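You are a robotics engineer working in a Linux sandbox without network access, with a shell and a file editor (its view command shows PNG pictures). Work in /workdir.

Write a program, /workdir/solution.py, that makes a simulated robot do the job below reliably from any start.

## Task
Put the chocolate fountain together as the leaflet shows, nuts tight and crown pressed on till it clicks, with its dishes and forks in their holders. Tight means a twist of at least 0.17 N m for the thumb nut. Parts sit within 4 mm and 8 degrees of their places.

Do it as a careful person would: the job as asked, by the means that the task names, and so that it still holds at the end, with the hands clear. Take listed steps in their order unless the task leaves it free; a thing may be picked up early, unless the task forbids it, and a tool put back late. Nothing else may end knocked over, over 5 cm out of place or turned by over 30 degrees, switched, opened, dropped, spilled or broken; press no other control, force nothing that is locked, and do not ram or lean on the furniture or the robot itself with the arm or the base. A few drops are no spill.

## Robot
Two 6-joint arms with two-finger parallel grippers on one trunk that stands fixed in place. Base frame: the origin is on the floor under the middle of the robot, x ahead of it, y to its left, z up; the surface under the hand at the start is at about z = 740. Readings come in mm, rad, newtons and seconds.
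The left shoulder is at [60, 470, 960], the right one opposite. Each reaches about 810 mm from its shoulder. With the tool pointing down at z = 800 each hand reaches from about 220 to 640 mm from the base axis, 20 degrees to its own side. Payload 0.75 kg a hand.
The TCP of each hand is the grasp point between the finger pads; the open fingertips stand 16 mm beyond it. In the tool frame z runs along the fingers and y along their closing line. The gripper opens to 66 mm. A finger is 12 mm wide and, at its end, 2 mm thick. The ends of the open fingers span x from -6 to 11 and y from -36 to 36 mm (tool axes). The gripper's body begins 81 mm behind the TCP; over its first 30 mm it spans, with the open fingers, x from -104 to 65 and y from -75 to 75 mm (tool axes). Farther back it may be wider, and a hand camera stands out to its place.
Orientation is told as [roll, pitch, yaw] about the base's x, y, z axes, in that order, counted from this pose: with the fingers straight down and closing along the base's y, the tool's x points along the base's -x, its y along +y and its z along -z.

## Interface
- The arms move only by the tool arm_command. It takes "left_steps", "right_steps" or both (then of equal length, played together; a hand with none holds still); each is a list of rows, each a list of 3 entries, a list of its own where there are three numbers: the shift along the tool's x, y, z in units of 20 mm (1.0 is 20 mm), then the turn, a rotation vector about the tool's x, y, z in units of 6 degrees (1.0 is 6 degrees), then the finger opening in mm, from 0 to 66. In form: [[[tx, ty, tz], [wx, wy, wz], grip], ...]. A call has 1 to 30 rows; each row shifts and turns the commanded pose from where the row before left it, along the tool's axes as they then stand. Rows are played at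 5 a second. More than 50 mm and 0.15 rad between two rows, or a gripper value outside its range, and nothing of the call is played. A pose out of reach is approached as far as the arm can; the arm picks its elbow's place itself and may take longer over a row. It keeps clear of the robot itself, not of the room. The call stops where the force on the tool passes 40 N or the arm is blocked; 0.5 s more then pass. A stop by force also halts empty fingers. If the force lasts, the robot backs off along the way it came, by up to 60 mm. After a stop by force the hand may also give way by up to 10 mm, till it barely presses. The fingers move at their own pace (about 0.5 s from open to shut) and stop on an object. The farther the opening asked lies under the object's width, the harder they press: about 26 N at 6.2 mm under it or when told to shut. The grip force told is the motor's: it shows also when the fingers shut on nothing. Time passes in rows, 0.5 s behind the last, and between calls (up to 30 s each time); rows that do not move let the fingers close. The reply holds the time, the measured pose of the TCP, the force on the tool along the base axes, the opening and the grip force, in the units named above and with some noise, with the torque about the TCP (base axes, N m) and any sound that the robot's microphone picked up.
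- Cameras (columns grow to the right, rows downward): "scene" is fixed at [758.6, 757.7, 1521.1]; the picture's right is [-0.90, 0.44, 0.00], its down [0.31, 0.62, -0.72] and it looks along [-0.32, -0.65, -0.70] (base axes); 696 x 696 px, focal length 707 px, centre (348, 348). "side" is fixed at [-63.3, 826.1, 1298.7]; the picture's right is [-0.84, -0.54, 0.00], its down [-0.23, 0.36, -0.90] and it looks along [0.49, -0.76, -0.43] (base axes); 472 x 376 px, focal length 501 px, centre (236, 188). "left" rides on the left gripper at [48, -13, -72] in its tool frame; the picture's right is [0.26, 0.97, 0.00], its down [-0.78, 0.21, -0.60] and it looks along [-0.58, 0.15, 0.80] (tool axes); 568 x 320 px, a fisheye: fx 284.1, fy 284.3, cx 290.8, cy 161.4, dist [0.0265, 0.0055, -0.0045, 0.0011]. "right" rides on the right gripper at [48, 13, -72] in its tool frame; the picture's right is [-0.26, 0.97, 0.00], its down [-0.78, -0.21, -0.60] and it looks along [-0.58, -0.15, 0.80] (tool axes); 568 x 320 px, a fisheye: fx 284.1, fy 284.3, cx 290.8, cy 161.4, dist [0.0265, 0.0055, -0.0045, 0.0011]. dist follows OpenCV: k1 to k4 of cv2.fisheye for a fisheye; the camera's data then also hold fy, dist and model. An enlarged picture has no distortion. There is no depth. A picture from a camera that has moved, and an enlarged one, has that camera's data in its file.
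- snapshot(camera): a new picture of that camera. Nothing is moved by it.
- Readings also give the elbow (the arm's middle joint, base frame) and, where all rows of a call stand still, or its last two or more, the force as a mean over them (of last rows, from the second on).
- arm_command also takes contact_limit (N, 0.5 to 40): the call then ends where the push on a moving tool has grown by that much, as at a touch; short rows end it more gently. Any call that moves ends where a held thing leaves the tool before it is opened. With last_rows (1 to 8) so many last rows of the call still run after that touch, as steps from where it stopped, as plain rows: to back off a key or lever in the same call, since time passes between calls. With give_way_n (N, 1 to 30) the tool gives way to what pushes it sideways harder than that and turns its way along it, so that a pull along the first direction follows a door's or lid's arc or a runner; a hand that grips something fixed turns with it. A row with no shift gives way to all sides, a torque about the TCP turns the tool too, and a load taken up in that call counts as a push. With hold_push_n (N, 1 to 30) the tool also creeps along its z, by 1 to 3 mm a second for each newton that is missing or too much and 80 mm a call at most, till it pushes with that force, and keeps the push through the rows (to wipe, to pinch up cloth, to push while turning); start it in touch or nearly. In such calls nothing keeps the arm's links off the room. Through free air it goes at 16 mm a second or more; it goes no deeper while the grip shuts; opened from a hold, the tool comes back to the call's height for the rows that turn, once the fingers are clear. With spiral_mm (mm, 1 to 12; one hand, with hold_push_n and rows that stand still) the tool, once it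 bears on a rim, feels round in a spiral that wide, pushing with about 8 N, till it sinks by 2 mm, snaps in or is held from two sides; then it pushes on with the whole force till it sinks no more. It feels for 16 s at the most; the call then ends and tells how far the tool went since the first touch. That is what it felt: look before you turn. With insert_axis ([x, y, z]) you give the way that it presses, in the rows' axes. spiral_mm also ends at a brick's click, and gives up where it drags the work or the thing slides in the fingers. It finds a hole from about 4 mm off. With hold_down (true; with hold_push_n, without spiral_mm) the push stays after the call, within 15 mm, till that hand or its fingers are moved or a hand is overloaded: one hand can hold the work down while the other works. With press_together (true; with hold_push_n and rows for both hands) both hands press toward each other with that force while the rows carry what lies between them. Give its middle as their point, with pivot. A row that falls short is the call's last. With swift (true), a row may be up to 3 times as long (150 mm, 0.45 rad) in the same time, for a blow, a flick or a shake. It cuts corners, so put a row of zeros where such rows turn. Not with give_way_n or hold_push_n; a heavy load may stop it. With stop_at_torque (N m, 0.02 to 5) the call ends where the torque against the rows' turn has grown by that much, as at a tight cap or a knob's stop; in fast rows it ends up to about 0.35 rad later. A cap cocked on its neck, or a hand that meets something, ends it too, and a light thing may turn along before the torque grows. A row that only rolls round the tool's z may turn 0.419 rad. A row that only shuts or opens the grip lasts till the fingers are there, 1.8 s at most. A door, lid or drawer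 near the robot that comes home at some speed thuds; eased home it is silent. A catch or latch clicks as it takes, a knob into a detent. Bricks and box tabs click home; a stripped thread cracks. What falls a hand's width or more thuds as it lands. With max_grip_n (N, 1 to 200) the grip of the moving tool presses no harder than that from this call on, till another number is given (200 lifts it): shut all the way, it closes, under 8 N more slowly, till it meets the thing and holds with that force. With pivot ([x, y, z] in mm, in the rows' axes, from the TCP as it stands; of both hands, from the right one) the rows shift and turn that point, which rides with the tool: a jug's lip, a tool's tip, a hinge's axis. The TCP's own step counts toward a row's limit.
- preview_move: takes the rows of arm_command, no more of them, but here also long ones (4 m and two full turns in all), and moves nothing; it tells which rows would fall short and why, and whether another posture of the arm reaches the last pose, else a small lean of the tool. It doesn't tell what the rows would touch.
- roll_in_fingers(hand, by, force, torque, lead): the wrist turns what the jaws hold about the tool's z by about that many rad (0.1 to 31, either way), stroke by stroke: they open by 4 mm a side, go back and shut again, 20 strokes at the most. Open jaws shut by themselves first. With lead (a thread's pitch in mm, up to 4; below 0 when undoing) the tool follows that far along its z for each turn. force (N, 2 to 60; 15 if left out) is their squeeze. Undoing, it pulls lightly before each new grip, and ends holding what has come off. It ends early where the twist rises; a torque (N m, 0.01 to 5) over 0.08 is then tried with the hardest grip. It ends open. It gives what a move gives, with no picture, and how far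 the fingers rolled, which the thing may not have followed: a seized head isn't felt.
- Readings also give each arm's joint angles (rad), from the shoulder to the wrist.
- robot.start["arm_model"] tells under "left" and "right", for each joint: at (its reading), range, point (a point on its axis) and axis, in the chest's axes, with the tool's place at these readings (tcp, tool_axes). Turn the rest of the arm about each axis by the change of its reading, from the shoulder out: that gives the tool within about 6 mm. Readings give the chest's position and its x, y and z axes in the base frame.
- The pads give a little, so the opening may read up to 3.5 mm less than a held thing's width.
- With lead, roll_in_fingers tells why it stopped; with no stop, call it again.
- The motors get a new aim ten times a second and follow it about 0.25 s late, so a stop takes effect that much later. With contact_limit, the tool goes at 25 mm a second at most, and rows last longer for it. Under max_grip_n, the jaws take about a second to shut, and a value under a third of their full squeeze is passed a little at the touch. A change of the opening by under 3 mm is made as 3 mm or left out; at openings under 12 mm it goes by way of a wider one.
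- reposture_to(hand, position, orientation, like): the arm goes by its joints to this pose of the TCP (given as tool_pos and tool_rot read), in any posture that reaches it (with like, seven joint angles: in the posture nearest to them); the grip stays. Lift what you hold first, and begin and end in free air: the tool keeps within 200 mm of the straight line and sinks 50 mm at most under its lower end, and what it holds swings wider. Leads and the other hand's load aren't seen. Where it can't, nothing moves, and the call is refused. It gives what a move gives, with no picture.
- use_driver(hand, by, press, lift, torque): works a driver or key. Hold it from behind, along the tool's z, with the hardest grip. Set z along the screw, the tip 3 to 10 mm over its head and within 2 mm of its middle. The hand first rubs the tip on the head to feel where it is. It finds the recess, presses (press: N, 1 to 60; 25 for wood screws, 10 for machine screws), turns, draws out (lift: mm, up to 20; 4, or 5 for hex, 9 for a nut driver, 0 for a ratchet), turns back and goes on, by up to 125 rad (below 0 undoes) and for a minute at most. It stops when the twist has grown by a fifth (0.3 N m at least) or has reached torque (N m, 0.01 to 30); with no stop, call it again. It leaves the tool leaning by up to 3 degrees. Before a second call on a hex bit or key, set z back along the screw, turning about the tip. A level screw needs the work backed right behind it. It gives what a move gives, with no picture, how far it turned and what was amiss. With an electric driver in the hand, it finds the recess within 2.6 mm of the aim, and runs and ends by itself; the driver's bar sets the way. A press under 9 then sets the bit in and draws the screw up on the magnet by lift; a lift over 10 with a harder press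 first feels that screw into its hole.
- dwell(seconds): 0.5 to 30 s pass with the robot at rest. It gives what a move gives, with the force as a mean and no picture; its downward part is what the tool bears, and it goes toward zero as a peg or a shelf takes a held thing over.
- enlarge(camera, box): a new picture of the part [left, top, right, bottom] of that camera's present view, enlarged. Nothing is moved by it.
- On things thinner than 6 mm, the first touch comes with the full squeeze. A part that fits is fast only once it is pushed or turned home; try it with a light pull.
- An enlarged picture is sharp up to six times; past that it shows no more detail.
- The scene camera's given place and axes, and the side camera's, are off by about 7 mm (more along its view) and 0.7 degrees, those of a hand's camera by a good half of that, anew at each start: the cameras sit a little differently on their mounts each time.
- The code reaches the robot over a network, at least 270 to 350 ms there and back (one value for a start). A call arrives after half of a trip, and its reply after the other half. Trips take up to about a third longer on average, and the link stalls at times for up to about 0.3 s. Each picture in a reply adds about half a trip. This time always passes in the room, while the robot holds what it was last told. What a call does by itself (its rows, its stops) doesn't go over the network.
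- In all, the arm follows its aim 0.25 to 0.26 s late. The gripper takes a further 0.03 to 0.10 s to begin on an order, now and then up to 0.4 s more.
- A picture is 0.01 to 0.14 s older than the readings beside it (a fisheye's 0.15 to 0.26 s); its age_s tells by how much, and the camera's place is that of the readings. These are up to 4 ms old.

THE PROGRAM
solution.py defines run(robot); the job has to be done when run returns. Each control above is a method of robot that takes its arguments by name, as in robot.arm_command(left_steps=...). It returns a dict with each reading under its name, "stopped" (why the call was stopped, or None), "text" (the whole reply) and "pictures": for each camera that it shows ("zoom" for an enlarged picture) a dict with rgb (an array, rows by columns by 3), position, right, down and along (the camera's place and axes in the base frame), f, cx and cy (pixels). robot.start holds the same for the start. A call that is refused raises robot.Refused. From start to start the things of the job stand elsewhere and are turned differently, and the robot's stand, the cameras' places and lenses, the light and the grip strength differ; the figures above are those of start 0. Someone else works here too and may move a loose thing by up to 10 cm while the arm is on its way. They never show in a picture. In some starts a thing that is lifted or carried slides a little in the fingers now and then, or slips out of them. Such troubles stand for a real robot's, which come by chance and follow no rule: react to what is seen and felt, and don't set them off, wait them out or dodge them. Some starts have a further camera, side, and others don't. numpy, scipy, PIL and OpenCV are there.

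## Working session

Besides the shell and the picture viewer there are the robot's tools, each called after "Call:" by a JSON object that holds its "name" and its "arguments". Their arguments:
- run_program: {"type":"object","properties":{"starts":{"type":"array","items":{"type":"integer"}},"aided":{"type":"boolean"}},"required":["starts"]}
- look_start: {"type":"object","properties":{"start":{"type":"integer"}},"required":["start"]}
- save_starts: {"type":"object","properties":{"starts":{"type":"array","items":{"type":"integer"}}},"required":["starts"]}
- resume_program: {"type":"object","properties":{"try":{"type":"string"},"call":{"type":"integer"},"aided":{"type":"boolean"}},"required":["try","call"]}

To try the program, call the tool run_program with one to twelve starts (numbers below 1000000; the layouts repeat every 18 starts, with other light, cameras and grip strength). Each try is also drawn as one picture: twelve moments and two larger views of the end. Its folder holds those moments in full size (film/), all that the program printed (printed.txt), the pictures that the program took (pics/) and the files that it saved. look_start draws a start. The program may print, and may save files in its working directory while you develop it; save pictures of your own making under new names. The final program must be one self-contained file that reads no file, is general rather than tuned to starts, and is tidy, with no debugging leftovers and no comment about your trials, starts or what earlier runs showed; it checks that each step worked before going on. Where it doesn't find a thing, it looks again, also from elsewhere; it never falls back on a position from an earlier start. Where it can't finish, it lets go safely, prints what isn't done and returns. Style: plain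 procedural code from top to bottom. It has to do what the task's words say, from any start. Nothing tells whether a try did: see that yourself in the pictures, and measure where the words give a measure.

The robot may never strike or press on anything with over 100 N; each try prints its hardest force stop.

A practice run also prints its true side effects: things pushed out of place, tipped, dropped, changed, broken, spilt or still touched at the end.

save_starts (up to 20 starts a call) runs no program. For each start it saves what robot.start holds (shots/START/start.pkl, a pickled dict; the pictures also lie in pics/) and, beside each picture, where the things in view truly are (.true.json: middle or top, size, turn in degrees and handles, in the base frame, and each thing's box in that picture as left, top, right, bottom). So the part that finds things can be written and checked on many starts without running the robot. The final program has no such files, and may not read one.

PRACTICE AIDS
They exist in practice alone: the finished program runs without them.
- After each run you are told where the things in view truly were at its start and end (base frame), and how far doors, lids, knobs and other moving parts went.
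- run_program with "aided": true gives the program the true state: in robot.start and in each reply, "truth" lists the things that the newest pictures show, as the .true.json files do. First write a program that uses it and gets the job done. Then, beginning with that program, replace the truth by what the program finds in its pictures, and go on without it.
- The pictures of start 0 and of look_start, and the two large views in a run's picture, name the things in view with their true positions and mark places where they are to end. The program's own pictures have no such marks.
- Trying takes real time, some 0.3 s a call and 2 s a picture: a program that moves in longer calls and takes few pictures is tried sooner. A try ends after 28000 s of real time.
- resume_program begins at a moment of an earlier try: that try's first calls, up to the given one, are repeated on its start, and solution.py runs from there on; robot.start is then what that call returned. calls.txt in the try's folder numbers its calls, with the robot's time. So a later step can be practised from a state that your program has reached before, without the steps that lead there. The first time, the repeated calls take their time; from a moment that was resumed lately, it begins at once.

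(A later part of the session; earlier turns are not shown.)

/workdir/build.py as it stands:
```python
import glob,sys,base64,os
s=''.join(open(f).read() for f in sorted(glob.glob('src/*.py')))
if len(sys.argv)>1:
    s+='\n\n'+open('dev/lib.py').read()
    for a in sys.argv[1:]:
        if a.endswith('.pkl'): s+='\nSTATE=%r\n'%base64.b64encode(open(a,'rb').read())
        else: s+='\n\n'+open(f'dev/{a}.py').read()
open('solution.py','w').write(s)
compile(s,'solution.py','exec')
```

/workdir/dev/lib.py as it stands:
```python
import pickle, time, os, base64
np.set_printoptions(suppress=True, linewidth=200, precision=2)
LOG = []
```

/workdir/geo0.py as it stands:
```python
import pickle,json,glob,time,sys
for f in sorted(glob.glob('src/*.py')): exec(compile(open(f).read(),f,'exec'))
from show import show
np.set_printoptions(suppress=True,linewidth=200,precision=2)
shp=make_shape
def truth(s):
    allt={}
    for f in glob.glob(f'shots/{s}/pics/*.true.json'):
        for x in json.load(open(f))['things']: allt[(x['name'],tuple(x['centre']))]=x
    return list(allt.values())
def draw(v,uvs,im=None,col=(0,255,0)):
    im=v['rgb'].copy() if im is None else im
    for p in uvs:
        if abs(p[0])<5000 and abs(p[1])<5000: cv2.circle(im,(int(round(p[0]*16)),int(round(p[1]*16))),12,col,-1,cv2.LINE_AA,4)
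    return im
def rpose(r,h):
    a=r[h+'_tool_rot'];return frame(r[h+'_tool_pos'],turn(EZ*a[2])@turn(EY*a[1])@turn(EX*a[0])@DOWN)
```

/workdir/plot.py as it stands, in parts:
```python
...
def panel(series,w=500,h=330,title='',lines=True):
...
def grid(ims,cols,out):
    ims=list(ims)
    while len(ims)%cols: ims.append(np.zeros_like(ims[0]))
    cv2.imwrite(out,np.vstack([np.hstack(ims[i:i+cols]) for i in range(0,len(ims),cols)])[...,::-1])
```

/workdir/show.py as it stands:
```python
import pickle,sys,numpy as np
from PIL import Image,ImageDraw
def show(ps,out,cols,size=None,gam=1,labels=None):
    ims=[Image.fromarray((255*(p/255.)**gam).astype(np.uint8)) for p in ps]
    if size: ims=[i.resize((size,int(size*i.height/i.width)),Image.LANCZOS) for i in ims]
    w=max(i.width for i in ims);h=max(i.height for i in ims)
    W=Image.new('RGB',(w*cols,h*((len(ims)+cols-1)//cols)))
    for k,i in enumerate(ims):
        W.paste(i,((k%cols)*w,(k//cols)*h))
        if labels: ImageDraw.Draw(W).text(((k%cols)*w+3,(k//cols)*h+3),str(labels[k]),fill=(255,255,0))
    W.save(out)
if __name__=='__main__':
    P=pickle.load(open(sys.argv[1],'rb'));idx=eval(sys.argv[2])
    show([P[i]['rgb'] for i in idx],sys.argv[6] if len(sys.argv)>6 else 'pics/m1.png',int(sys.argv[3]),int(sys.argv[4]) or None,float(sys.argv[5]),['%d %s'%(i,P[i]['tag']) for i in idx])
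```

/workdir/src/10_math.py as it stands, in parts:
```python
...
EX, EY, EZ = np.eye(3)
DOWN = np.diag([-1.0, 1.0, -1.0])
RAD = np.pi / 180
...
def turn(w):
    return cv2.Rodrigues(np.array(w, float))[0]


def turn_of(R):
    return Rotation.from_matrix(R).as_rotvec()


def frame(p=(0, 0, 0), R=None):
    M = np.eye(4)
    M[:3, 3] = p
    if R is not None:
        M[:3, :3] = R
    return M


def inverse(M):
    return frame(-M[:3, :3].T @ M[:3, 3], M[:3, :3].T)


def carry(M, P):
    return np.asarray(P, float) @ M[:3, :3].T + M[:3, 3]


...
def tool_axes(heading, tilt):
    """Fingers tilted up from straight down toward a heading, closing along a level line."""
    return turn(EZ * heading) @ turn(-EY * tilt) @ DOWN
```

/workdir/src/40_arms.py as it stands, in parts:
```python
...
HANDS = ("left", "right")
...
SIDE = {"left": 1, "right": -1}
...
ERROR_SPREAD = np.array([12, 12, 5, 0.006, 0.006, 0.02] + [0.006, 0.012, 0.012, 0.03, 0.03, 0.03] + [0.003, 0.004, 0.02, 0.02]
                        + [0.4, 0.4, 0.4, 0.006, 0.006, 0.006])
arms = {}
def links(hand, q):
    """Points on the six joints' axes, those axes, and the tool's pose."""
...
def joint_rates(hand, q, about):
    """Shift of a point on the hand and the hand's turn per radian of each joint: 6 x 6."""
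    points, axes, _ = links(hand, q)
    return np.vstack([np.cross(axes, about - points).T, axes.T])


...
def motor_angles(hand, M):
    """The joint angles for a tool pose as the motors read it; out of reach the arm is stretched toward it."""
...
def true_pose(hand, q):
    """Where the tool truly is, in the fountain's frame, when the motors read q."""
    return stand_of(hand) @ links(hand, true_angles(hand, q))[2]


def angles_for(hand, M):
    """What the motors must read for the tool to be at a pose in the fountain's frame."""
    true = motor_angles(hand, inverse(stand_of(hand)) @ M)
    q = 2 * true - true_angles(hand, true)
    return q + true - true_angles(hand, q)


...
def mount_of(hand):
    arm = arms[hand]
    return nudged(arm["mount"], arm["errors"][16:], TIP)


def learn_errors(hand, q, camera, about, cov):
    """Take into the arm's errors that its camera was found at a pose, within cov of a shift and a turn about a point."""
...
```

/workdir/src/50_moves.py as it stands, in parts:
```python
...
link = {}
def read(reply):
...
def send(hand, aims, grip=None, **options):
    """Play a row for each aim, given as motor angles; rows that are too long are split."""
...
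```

```bash
cd /workdir && cat > k3.py <<'E'
exec(open('geo0.py').read())
D=pickle.load(open('kin0.pkl','rb'))
def resid(h,d):
    Tt=d[3]@inverse(mount_of(h));T=true_pose(h,d[2]);return np.r_[Tt[:3,3]-T[:3,3],turn_of(Tt[:3,:3]@T[:3,:3].T)/RAD]
for h in HANDS:
  Q=[d for d in D if d[0]==h]
  for use in ([3+5],[0,8,20],range(len(Q))):
    arms[h]={'stand':frame([-515,-30,-752]),'errors':np.zeros(22),'cov':np.diag(ERROR_SPREAD**2),'mount':Q[0][4]}
    for i in use:
        d=Q[i];learn_errors(h,d[2],d[3],np.array([0,0,30.]),d[5]['cov']*0.3)
    R=np.array([resid(h,d) for d in Q]);print(h,len(use),'rms',np.sqrt((R**2).mean(0)),'max',np.abs(R).max(0))
    e=arms[h]['errors'];print('   ',e[:3],e[3:6]*1000,'off',e[6:12]*1000,'sag',e[12:16]*1000,'mount',e[16:19],e[19:]*1000)
  print(R)
  print('sd',np.sqrt(np.diag(arms[h]['cov']))*1000)
  M=true_pose(h,Q[3][2]);print(angles_for(h,M)-Q[3][2])
E
python3 k3.py
```

```text
left 1 rms [1.72 1.37 1.21 0.43 0.39 0.17] max [3.99 2.44 2.57 1.03 1.15 0.41]
    [-6.07  0.41 -1.64] [-1.36 -1.56 -2.36] off [ -0.83  -1.32  -0.76  -3.2  -24.75   8.77] sag [-0.5  -0.35  0.04 -3.76] mount [ 0.01 -0.    0.01] [ 0.3  -1.34  0.35]
left 3 rms [0.77 1.23 1.28 0.18 0.19 0.08] max [2.23 2.26 3.47 0.47 0.53 0.2 ]
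    [-2.69  0.02 -1.24] [-0.18 -1.83 -0.44] off [ -0.07  -2.45   0.88  -8.55 -18.79  13.81] sag [-0.52  0.05  0.13 -3.18] mount [ 0.36 -0.18  0.09] [  0.16 -13.33   0.69]
left 22 rms [0.41 0.6  0.6  0.13 0.11 0.07] max [0.97 1.29 1.57 0.29 0.25 0.15]
    [-4.36 -0.92 -0.39] [-7.28  4.9   5.13] off [  0.87  -6.93  -1.01  -3.25 -22.15  19.67] sag [0.4  0.41 4.3  1.51] mount [ 0.46 -0.14  0.02] [  0.12 -11.46   0.89]
[[-0.64 -1.05 -0.61  0.23 -0.24  0.1 ]
 [ 0.68 -1.14 -0.39  0.29  0.06  0.13]
 [ 0.2   0.62  0.25 -0.12  0.02 -0.05]
 [ 0.08  0.88 -0.15 -0.11  0.01 -0.06]
 [ 0.36  0.28  0.17 -0.19  0.04 -0.08]
 [-0.47 -0.12  0.52 -0.01 -0.05  0.06]
 [-0.04  1.29  0.47 -0.21  0.08 -0.15]
 [ 0.17 -0.38  1.57  0.02  0.25  0.01]
 [-0.54 -0.96 -0.28  0.25 -0.12  0.07]
 [-0.32 -0.17 -0.49  0.04 -0.09  0.02]
 [-0.23 -0.48 -0.33  0.17 -0.12  0.07]
 [-0.16 -0.32 -0.26  0.07 -0.08  0.05]
 [-0.97 -0.19  0.19  0.06 -0.12  0.03]
 [-0.43 -0.5  -0.46  0.01 -0.12  0.  ]
 [ 0.5   0.32  0.7   0.09  0.12 -0.08]
 [ 0.4   0.18 -1.17 -0.12 -0.08 -0.08]
 [-0.13  0.24 -0.29 -0.01 -0.02 -0.01]
 [-0.19  0.27 -0.24 -0.01 -0.02 -0.04]
 [-0.03 -0.12 -0.52 -0.05 -0.05 -0.02]
 [-0.47  0.24 -0.53 -0.09 -0.04 -0.02]
 [ 0.25  0.56 -0.98 -0.1  -0.09 -0.05]
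 [ 0.25  0.39 -0.19 -0.03  0.08 -0.02]]
sd [2630.65 2747.22 2488.98    3.03    3.13    5.85    5.48    4.82    9.14    1.72    2.33    6.35    0.34    2.27    5.08    7.74  200.35  237.18  375.48    1.07    0.97    5.88]
[ 0. -0. -0.  0. -0. -0.]
right 1 rms [1.39 2.59 0.92 0.33 0.66 0.16] max [2.77 4.31 3.01 0.92 1.64 0.46]
    [-2.28 -3.83 -1.62] [  1.06  -1.8  -12.97] off [ -1.32  -0.26  -0.28 -11.98 -12.71  30.53] sag [-0.11 -0.13 -1.2  -1.66] mount [ 0.01 -0.    0.01] [ 0.32 -1.4   1.22]
right 3 rms [0.81 0.86 2.11 0.11 0.17 0.07] max [2.3  1.62 3.32 0.22 0.34 0.22]
    [-4.52 -0.14  1.97] [0.98 1.77 2.56] off [  0.55  -0.76   0.23 -17.6  -12.26  50.14] sag [ 1.02  0.48 -3.42 -6.16] mount [ 0.16 -0.07  0.03] [-2.04 -9.51  2.06]
right 22 rms [0.58 0.44 0.7  0.11 0.1  0.06] max [1.25 0.83 1.92 0.31 0.18 0.16]
    [-0.72  3.48  1.61] [ 2.86 -1.06  3.18] off [  1.04 -10.19   4.84 -18.26  -7.83  51.33] sag [ 0.53  2.24  6.67 -5.18] mount [0.76 0.12 0.06] [ -3.6  -11.59   1.96]
[[ 0.62 -0.49 -1.92  0.31  0.07 -0.16]
 [ 0.92  0.06 -1.04  0.07  0.04 -0.01]
 [ 0.31 -0.76  0.84 -0.03  0.1   0.  ]
 [ 0.56 -0.69  0.56 -0.01  0.11  0.03]
 [-0.12 -0.83  1.45 -0.09  0.12 -0.12]
 [ 0.5   0.46 -0.17  0.05  0.09 -0.  ]
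 [ 0.56  0.77 -0.39  0.04  0.03 -0.07]
 [-0.77  0.81  1.09 -0.24 -0.01 -0.06]
 [-0.04 -0.02 -0.24 -0.06  0.07  0.02]
 [-1.07 -0.08 -0.19 -0.04 -0.18  0.04]
 [-0.15  0.19 -0.33 -0.13 -0.06  0.13]
 [-1.01  0.28 -0.31 -0.05 -0.18  0.03]
 [-0.55  0.12 -0.18  0.1  -0.18  0.03]
 [-0.52  0.12 -0.13  0.05 -0.09 -0.04]
 [-0.02  0.14  0.34 -0.03  0.07 -0.02]
 [ 0.2  -0.05  0.49  0.05  0.15  0.04]
 [-0.13 -0.18 -0.46  0.04 -0.05 -0.  ]
 [-0.2  -0.42 -0.36  0.06 -0.    0.01]
 [ 0.   -0.06 -0.05  0.06  0.    0.01]
 [ 0.34 -0.23 -0.2   0.07 -0.05  0.09]
 [-0.17 -0.39 -0.59 -0.05 -0.07  0.01]
 [ 1.25  0.48  0.38 -0.17  0.11 -0.09]]
sd [2939.01 2723.49 2649.1     3.26    3.23    5.92    5.46    5.54    9.67    1.75    2.78    6.46    0.35    2.24    5.84    7.07  240.29  260.46  380.56    1.1     1.11    5.88]
[-0. -0.  0. -0. -0.  0.]
```

```bash
cd /workdir && cat > dev/d2.py <<'E'
def TP(p,az,t,roll=0): return frame(p,tool_axes(az*RAD,t*RAD)@turn(EZ*roll*RAD))
def goj(h,q1,rate=0.12):
    q0=arms[h]['aim'];n=int(max(np.abs(q1-q0)*[1.6,1.6,1.3,.8,1,.8])/rate)+1
    return send(h,[q0+(q1-q0)*k/n for k in range(1,n+1)])
def rec(tag,h):
    r=link['reply'];LOG.append((tag,arms[h]['aim'].copy(),arms[h]['q'].copy(),r[h+'_joint angles'],r['time_s'],r[h+'_ft_force'],r[h+'_wrist_torque']))
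def repo(h,q):
    M=links(h,q)[2];a=Rotation.from_matrix(M[:3,:3]@DOWN).as_euler('xyz')
    read(link['robot'].reposture_to(hand=h,position=M[:3,3].tolist(),orientation=a.tolist()));arms[h]['aim']=q
def run(robot):
    try: run2(robot)
    finally: pickle.dump(LOG,open('log.pkl','wb'))
def run2(robot):
    link['robot']=robot
    for h in HANDS: arms[h]={'grip':66.}
    read(robot.start)
    for h in HANDS: arms[h]['aim']=arms[h]['q']
    B=np.array([515,30,752.])
    goj('right',motor_angles('right',TP([280,-520,1100],-10,0)))
    h='left'
    q=motor_angles(h,TP(B+[0,30,170],-30,35));print(q)
    goj(h,q)
    st=np.array([1,3,2.5,1.2,1.2,1.2])/1000
    ks=list(range(0,10))+list(range(10,-12,-1))+list(range(-12,1))
    for k in ks: send(h,[q+k*st]);rec('rows',h)
    for k in ks: repo(h,q+k*st);rec('repo',h)
    for k in range(8): send(h,[q]);rec('zero',h)
    for k in range(8): send(h,[q]*4);rec('zero4',h)
    for k in range(8): repo(h,q);rec('zerorepo',h)
E
python3 build.py d2 && cat > k4.py <<'E'
import pickle,sys,numpy as np
from plot import *
L=pickle.load(open(sys.argv[1],'rb'));ims=[];q0=L[0][1]
for j in range(6):
    ims.append(panel([([(l[1][j]-q0[j])*1000 for l in L if l[0]==t],[(l[2][j]-q0[j])*1000 for l in L if l[0]==t]) for t in ('rows','repo')],600,400,'j%d actual vs cmd'%(j+1)))
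grid(ims,3,'pics/m1.png')
np.set_printoptions(precision=1,suppress=True)
for l in L:
    if l[0].startswith('zero'): print(l[0],(l[2]-l[1])*1000,l[3],l[4])
E
```

```text
(no output)
```

Call:
{"name": "run_program", "arguments": {"starts": [0]}}

```text
start 0: the program ran to its end; ended at 133 s after 116 calls; force stops 0; side effects: none; picture: runs/009_start0/film.png
truly, at the start (base frame, mm): fountain bowl middle [549.0, 384.0, 770.0], turned 89.0 degrees; fountain tower middle [319.0, 385.0, 837.0], turned -104.0 degrees; fountain auger middle [660.0, -30.0, 845.0], turned -90.0 degrees; large fountain tier middle [581.0, -239.0, 769.0], turned -93.0 degrees; medium fountain tier middle [602.0, -394.0, 769.0], turned -155.0 degrees; small fountain tier middle [425.0, -227.0, 769.0], turned 113.0 degrees; sprinkle dish middle [350.0, -40.0, 770.0], turned -90.0 degrees; sprinkle dish middle [306.0, -235.0, 770.0], turned 94.0 degrees; dipping fork middle [658.0, 208.0, 831.0], turned -90.0 degrees; dipping fork middle [660.0, 150.0, 831.0], turned -90.0 degrees; dipping fork middle [658.0, 88.0, 831.0], turned -90.0 degrees; dipping fork middle [659.0, 28.0, 831.0], turned -90.0 degrees; thumb nut middle [292.0, 195.0, 753.0], turned 79.0 degrees; thumb nut middle [308.0, 245.0, 759.0], turned -57.0 degrees; fountain crown middle [369.0, 241.0, 775.0], turned -37.0 degrees; fountain base middle [515.0, 30.0, 798.0], turned -90.0 degrees
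truly, at the end (base frame, mm): fountain bowl middle [549.0, 384.0, 770.0], turned 89.0 degrees; fountain tower middle [319.0, 385.0, 837.0], turned -104.0 degrees; fountain auger middle [660.0, -30.0, 845.0], turned -90.0 degrees; large fountain tier middle [581.0, -239.0, 769.0], turned -93.0 degrees; medium fountain tier middle [602.0, -394.0, 769.0], turned -155.0 degrees; small fountain tier middle [425.0, -227.0, 769.0], turned 113.0 degrees; sprinkle dish middle [350.0, -40.0, 770.0], turned -90.0 degrees; sprinkle dish middle [306.0, -235.0, 770.0], turned 94.0 degrees; dipping fork middle [658.0, 208.0, 831.0], turned -90.0 degrees; dipping fork middle [660.0, 150.0, 831.0], turned -90.0 degrees; dipping fork middle [658.0, 88.0, 831.0], turned -90.0 degrees; dipping fork middle [659.0, 28.0, 831.0], turned -90.0 degrees; thumb nut middle [292.0, 195.0, 753.0], turned 79.0 degrees; thumb nut middle [308.0, 245.0, 759.0], turned -57.0 degrees; fountain crown middle [369.0, 241.0, 775.0], turned -37.0 degrees; fountain base middle [515.0, 30.0, 798.0], turned -90.0 degrees
[-0.78  0.59  1.3   0.23  0.68 -0.4 ]
```

```bash
cd /workdir && python3 k4.py runs/009_start0/log.pkl
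```

```text
zero [-1.7 12.   7.  -1.5 -3.1  1.5] [0.784, 0.597, 0.0, 1.302, -0.234, 0.677, 0.396] 103.9
zero [-2.2 11.3  9.3  0.9 -4.1 -1.1] [0.784, 0.597, 0.0, 1.304, -0.234, 0.675, 0.396] 105.0
zero [-2.  11.2 10.6  1.  -5.3 -1.1] [0.784, 0.597, 0.0, 1.304, -0.234, 0.675, 0.396] 106.0
zero [-1.9 13.   7.3 -0.7 -2.1  0.5] [0.784, 0.597, 0.0, 1.306, -0.234, 0.675, 0.396] 107.1
zero [-1.9 12.9  8.6 -0.3 -3.2  0.1] [0.784, 0.597, 0.0, 1.306, -0.234, 0.675, 0.396] 108.2
zero [-1.8 12.8  9.3 -0.3 -3.9 -0. ] [0.782, 0.599, 0.0, 1.306, -0.234, 0.675, 0.396] 109.2
zero [-1.6 12.2 12.1  0.3 -6.1 -0.6] [0.782, 0.599, 0.0, 1.306, -0.234, 0.675, 0.396] 110.3
zero [-1.5 12.2 12.9  0.4 -6.8 -0.7] [0.782, 0.599, 0.0, 1.307, -0.236, 0.675, 0.396] 111.4
zero4 [-1.7 12.8 12.1  1.3 -5.4 -1.5] [0.782, 0.599, 0.0, 1.307, -0.236, 0.674, 0.396] 113.1
zero4 [-1.8 13.7 11.   1.4 -5.  -1.6] [0.782, 0.599, 0.0, 1.307, -0.236, 0.674, 0.396] 114.7
zero4 [-1.7 13.7 11.7  1.4 -5.8 -1.7] [0.782, 0.599, 0.0, 1.307, -0.236, 0.674, 0.396] 116.4
zero4 [-1.5 13.7 12.4  1.5 -6.5 -1.7] [0.782, 0.599, 0.0, 1.307, -0.236, 0.674, 0.396] 118.0
zero4 [-1.3 14.4 11.1  2.  -4.6 -1.8] [0.782, 0.599, 0.0, 1.307, -0.236, 0.674, 0.396] 119.7
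zero4 [-1.1 14.3 11.7  2.  -5.1 -1.8] [0.782, 0.599, 0.0, 1.309, -0.236, 0.674, 0.396] 121.4
zero4 [-0.1 14.1 12.1 -6.2 -2.1  5.5] [0.782, 0.599, 0.0, 1.307, -0.229, 0.677, 0.391] 123.0
zero4 [-0.1 14.1 11.4 -5.7 -2.4  3.5] [0.782, 0.6, 0.0, 1.307, -0.229, 0.679, 0.391] 124.7
zerorepo [ 0.  14.2 10.9 -5.9 -2.   3.9] [0.78, 0.6, 0.0, 1.306, -0.229, 0.679, 0.391] 125.8
zerorepo [ 0.3 14.6  9.9 -6.3 -1.4  4.5] [0.78, 0.6, 0.0, 1.306, -0.229, 0.679, 0.391] 126.8
zerorepo [ 0.7 14.2 10.1 -6.7 -1.4  5.2] [0.78, 0.6, 0.0, 1.306, -0.229, 0.679, 0.391] 127.9
zerorepo [ 0.9 14.5  9.7 -6.9 -1.3  5.4] [0.78, 0.6, 0.0, 1.304, -0.229, 0.679, 0.391] 129.0
zerorepo [ 0.9 14.3  9.6 -6.9 -1.   5.5] [0.78, 0.6, 0.0, 1.304, -0.229, 0.679, 0.391] 130.0
zerorepo [ 1.  14.6  9.1 -7.1 -0.9  5.8] [0.78, 0.6, 0.0, 1.304, -0.229, 0.679, 0.391] 131.1
zerorepo [ 1.2 14.8  8.7 -7.3 -0.7  6.1] [0.78, 0.6, 0.0, 1.304, -0.229, 0.679, 0.391] 132.2
zerorepo [ 0.9 14.8  8.8 -5.4 -0.3  2.7] [0.78, 0.6, 0.0, 1.304, -0.227, 0.679, 0.391] 133.3
```

View /workdir/pics/m1.png

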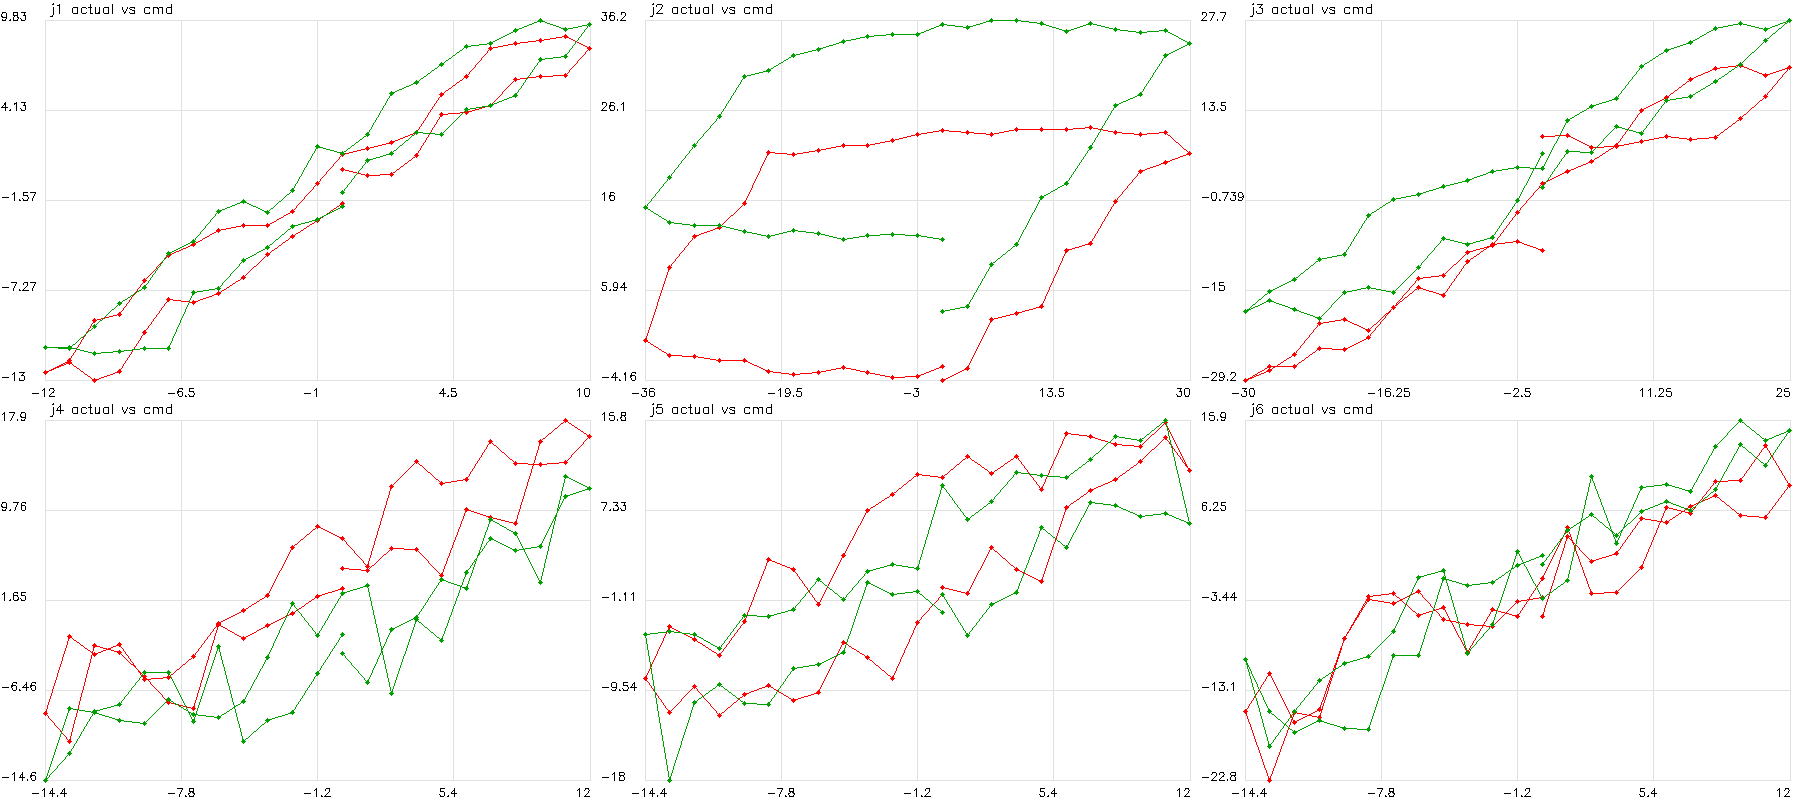

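```bash
cd /workdir && cat > k5.py <<'E'
exec(open('geo0.py').read())
from plot import *
L=pickle.load(open('runs/009_start0/log.pkl','rb'));h='left'
lag=[];tau=[]
for l in L:
    r=l[3];q=np.array([-r[0],r[1],r[3],-r[4],r[5],-r[6]]);J=joint_rates(h,q,links(h,q)[2][:3,3]);J[:3]/=1000
    tau.append(-J.T@np.r_[l[5],l[6]]);lag.append(l[1]-q)
lag=np.array(lag);tau=np.array(tau);ims=[]
for j in range(6):
    print(j,np.polyfit(lag[:,j],tau[:,j],1));ims.append(panel([(lag[:,j]*1000,tau[:,j])],600,400,'j%d torque vs lag'%(j+1),False))
grid(ims,3,'pics/m1.png')
E
python3 k5.py
```

```text
0 [44.78  0.01]
1 [44.2   0.66]
2 [56.76  0.09]
3 [-3.18  0.02]
4 [47.16  0.12]
5 [2.58 0.01]
```

View /workdir/pics/m1.png

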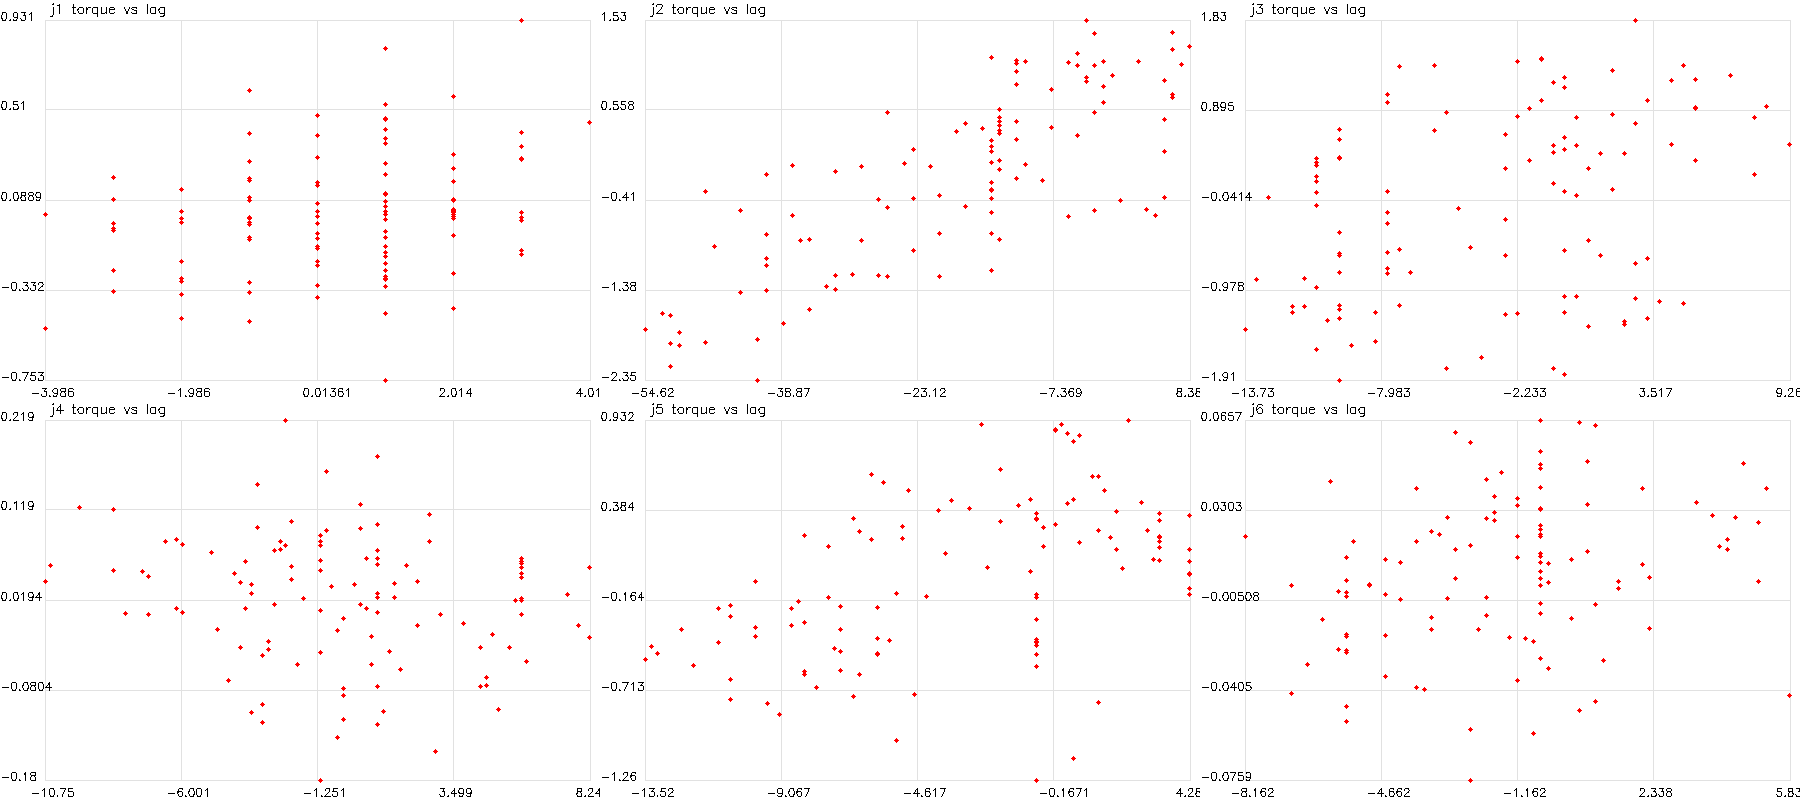

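```bash
cd /workdir && cat > k6.py <<'E'
exec(open('geo0.py').read())
D=pickle.load(open('kin0.pkl','rb'));P=pickle.load(open('runs/008_start0/pics.pkl','rb'))
ERROR_SPREAD = np.array([12, 12, 5, 0.006, 0.006, 0.02] + [0.005, 0.006, 0.006, 0.035, 0.035, 0.035] + [0.0007, 0.001, 0.008, 0.008]+ [0.4, 0.4, 0.4, 0.008, 0.008, 0.008])
def resid(h,d,q):
    Tt=d[3]@inverse(mount_of(h));T=true_pose(h,q);return np.r_[Tt[:3,3]-T[:3,3],turn_of(Tt[:3,:3]@T[:3,:3].T)/RAD]
for h in HANDS:
  Q=[d for d in D if d[0]==h];PP=[p for p in P if p['tag'].startswith(h)]
  s=-SIDE[h]
  for name,qs in (('cam',[d[2] for d in Q]),('tcp',[motor_angles(h,rpose(p['r'],h)) for p in PP]),('joints',[np.array(p['r'][h+'_joint angles'])[[0,1,3,4,5,6]]*[s,1,1,s,1,s] for p in PP])):
    arms[h]={'stand':frame([-515,-30,-752]),'errors':np.zeros(22),'cov':np.diag(ERROR_SPREAD**2),'mount':Q[0][4]}
    for d,q in zip(Q,qs): learn_errors(h,q,d[3],np.array([0,0,30.]),d[5]['cov']*0.3)
    R=np.array([resid(h,d,q) for d,q in zip(Q,qs)]);print(h,name,'rms',np.sqrt((R**2).mean(0)),'max',np.abs(R).max(0))
    # residual at the base centre
    E=np.array([carry(d[3]@inverse(true_pose(h,q)@mount_of(h)),[0,0,30])-[0,0,30] for d,q in zip(Q,qs)]);print('    at base',np.sqrt((E**2).mean(0)))
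    e=arms[h]['errors'];print('   ',e[:3],e[3:6]*1000,'off',e[6:12]*1000,'sag',e[12:16]*1000,'mount',e[16:19],e[19:]*1000)
  for d,p in zip(Q,PP):
    qj=np.array(p['r'][h+'_joint angles'])[[0,1,3,4,5,6]]*[s,1,1,s,1,s]
    print((d[2]-qj)*1000,(motor_angles(h,rpose(p['r'],h))-qj)*1000,links(h,qj)[2][:3,3]-rpose(p['r'],h)[:3,3],links(h,d[2])[2][:3,3]-rpose(p['r'],h)[:3,3]) if h=='left' else 0
E
python3 k6.py
```

```text
left cam rms [0.42 0.6  0.6  0.13 0.11 0.07] max [1.02 1.31 1.62 0.29 0.27 0.14]
    at base [0.28 0.26 0.4 ]
    [-4.45 -0.46 -0.22] [-7.06  4.99  5.44] off [  0.53  -4.43  -0.51  -3.41 -22.27  19.3 ] sag [0.23 0.02 2.9  1.05] mount [ 0.46 -0.15  0.03] [  0.   -11.61   1.21]
left tcp rms [0.4  0.62 0.66 0.12 0.11 0.07] max [1.02 1.48 1.6  0.3  0.25 0.16]
    at base [0.35 0.24 0.47]
    [-4.68 -0.73  0.26] [-6.54  4.35  5.01] off [  0.47  -4.09  -0.1   -2.34 -21.67  18.39] sag [ 0.29  0.08  4.34 -0.28] mount [ 0.34 -0.04 -0.04] [  1.14 -12.38   1.01]
left joints rms [0.44 0.62 0.65 0.13 0.14 0.09] max [0.88 1.56 1.51 0.25 0.34 0.24]
    at base [0.52 0.42 0.61]
    [-4.6  -0.32 -0.39] [-5.99  4.23  5.5 ] off [  0.36  -5.13  -1.    -3.08 -20.7   18.25] sag [ 0.42  0.01  2.63 -0.3 ] mount [ 0.28 -0.05  0.08] [  1.14 -13.31   1.02]
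[-0.97  0.83  0.41  6.54  2.2  -7.14] [ 0.46  0.39  0.2   1.84  1.27 -1.74] [-0.24 -0.53  0.38] [-0.21  0.03 -0.31]
[-1.33 -3.77  8.56  3.81 -3.92 -3.04] [ 0.43 -2.44  6.18  1.32 -4.85 -1.99] [-0.4  -0.33  0.43] [-0.78  0.05 -0.05]
[-0.95 -0.86  5.06  1.75 -3.49 -2.92] [-0.24  0.6   2.39 -0.09 -2.25 -1.67] [0.11 0.03 1.02] [-0.39  0.25 -0.27]
[-2.08 -2.57  3.44  3.44 -2.93 -1.41] [-1.52 -2.52  4.28  1.61 -2.78  0.24] [0.75 0.   0.22] [ 0.15 -0.04  0.16]
[-1.71 -2.15  5.    2.54 -3.26 -1.7 ] [-0.76 -0.    1.61 -0.97 -1.5   0.9 ] [0.35 0.38 0.42] [-0.38  0.47 -0.31]
[-1.21 -4.51  8.42  2.47 -5.64 -1.28] [-0.65 -2.37  3.8   1.16 -3.48 -1.31] [ 0.14  0.03 -0.09] [-0.37  0.28 -0.34]
[-0.95 -0.34  2.16  2.3   0.24 -0.74] [-0.15 -0.27  2.62  1.01 -2.38 -0.26] [-0.   -0.16  0.58] [-0.22  0.27  0.25]
[-1.1  -0.88  2.83  2.3  -0.24 -3.48] [ 1.03 -0.28  1.61 -0.06 -1.76  0.09] [-0.22 -0.33  0.36] [-0.57  0.2   0.01]
[-1.36 -1.71  0.43  1.55 -1.23 -1.47] [-0.99 -0.86  0.85  2.17 -2.85 -2.59] [-0.17  0.26 -0.24] [-0.31 -0.05  0.41]
[-0.91  1.43  1.17  0.13  0.05 -1.7 ] [-0.21  0.15  4.2  -0.43 -3.25 -0.28] [ 0.39 -0.09  1.34] [-0.09 -0.24  0.26]
[-1.13 -0.34  2.63 -0.   -1.3  -1.79] [-1.18 -0.77  3.39  0.35 -1.93 -1.27] [0.68 0.1  0.64] [ 0.02 -0.07  0.01]
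[-0.97  0.07  0.8   0.36 -1.51 -1.63] [-0.17 -0.67  1.04 -0.27 -1.94 -0.49] [-0.01  0.19 -0.04] [-0.19 -0.19 -0.3 ]
[ 0.33 -0.21  0.75  0.31 -0.03 -1.  ] [ 0.61 -0.11  0.49  0.29 -0.31 -0.46] [-0.16 -0.29  0.11] [-0.18 -0.01 -0.05]
[-0.57 -1.03  1.89  0.32 -1.77 -1.34] [-0.78 -0.82  0.35  0.63 -1.37 -1.2 ] [ 0.02  0.26 -0.29] [-0.23  0.21 -0.41]
[-0.81  0.5   1.27 -0.36 -1.03 -2.68] [ 0.97  0.6   1.84 -3.67 -2.46  1.19] [-0.01  0.05  0.58] [-0.36 -0.18  0.02]
[-0.36 -1.11  1.08 -1.37 -1.03 -1.16] [ 0.97 -2.04  2.61 -2.2  -3.2  -0.41] [-0.03 -0.04 -0.26] [-0.32 -0.38 -0.02]
[-1.55  0.   -1.08  0.26  0.17 -0.97] [-0.06 -0.02 -1.04 -1.32 -0.96  2.2 ] [-0.14  0.51 -0.36] [-0.33 -0.19  0.01]
[-0.43  0.29 -0.82 -0.53 -0.06 -0.39] [ 0.17  0.59 -0.78 -0.31 -0.53 -0.75] [-0.22  0.23 -0.03] [-0.22 -0.14  0.1 ]
[ 0.26  0.25  0.67 -0.81 -0.05 -0.68] [ 0.88 -0.41  1.76  0.94 -2.83 -2.36] [-0.24 -0.26  0.22] [-0.38 -0.1  -0.17]
[-0.58  0.15  1.3  -0.14 -1.55 -0.5 ] [ 0.37 -1.7   3.51 -1.37 -3.7   1.12] [-0.07  0.13  0.15] [-0.13 -0.22 -0.31]
[ 0.37  1.34 -2.7  -1.31  2.64  1.63] [ 1.62  0.72 -1.09 -0.82 -0.19  0.21] [-0.62 -0.29  0.02] [-0.3  -0.3   0.12]
[-2.06  2.24 -0.98  0.29  3.43 -1.4 ] [-0.47 -0.37  2.34 -1.02 -1.02  0.33] [0.58 0.09 0.61] [-0.33 -0.45 -0.48]
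right cam rms [0.58 0.48 0.7  0.11 0.11 0.06] max [1.37 0.9  2.1  0.3  0.21 0.15]
    at base [0.42 0.52 0.46]
    [-1.56  2.84  1.9 ] [ 2.26 -0.88  3.36] off [  0.59  -4.86   6.95 -17.96  -8.72  50.55] sag [ 0.27  0.84  3.63 -1.69] mount [0.7  0.11 0.03] [ -3.76 -11.32   2.5 ]
right tcp rms [0.53 0.42 0.71 0.09 0.11 0.08] max [1.16 0.86 1.92 0.27 0.22 0.21]
    at base [0.46 0.49 0.5 ]
    [-1.73  3.13  1.11] [ 1.93 -1.16  4.25] off [  0.87  -5.77   6.23 -16.57  -7.78  51.03] sag [ 0.27  0.73  2.64 -1.37] mount [ 0.66 -0.13  0.07] [ -3.13 -11.07   2.84]
right joints rms [0.61 0.52 0.83 0.1  0.12 0.08] max [1.42 0.88 2.42 0.24 0.19 0.17]
    at base [0.51 0.61 0.63]
    [-1.53  3.15  0.5 ] [ 2.59 -1.32  3.32] off [  0.83  -5.91   5.54 -16.23  -7.14  50.53] sag [0.26 0.67 2.17 0.64] mount [ 0.66 -0.24  0.09] [ -2.75 -11.51   2.96]
```

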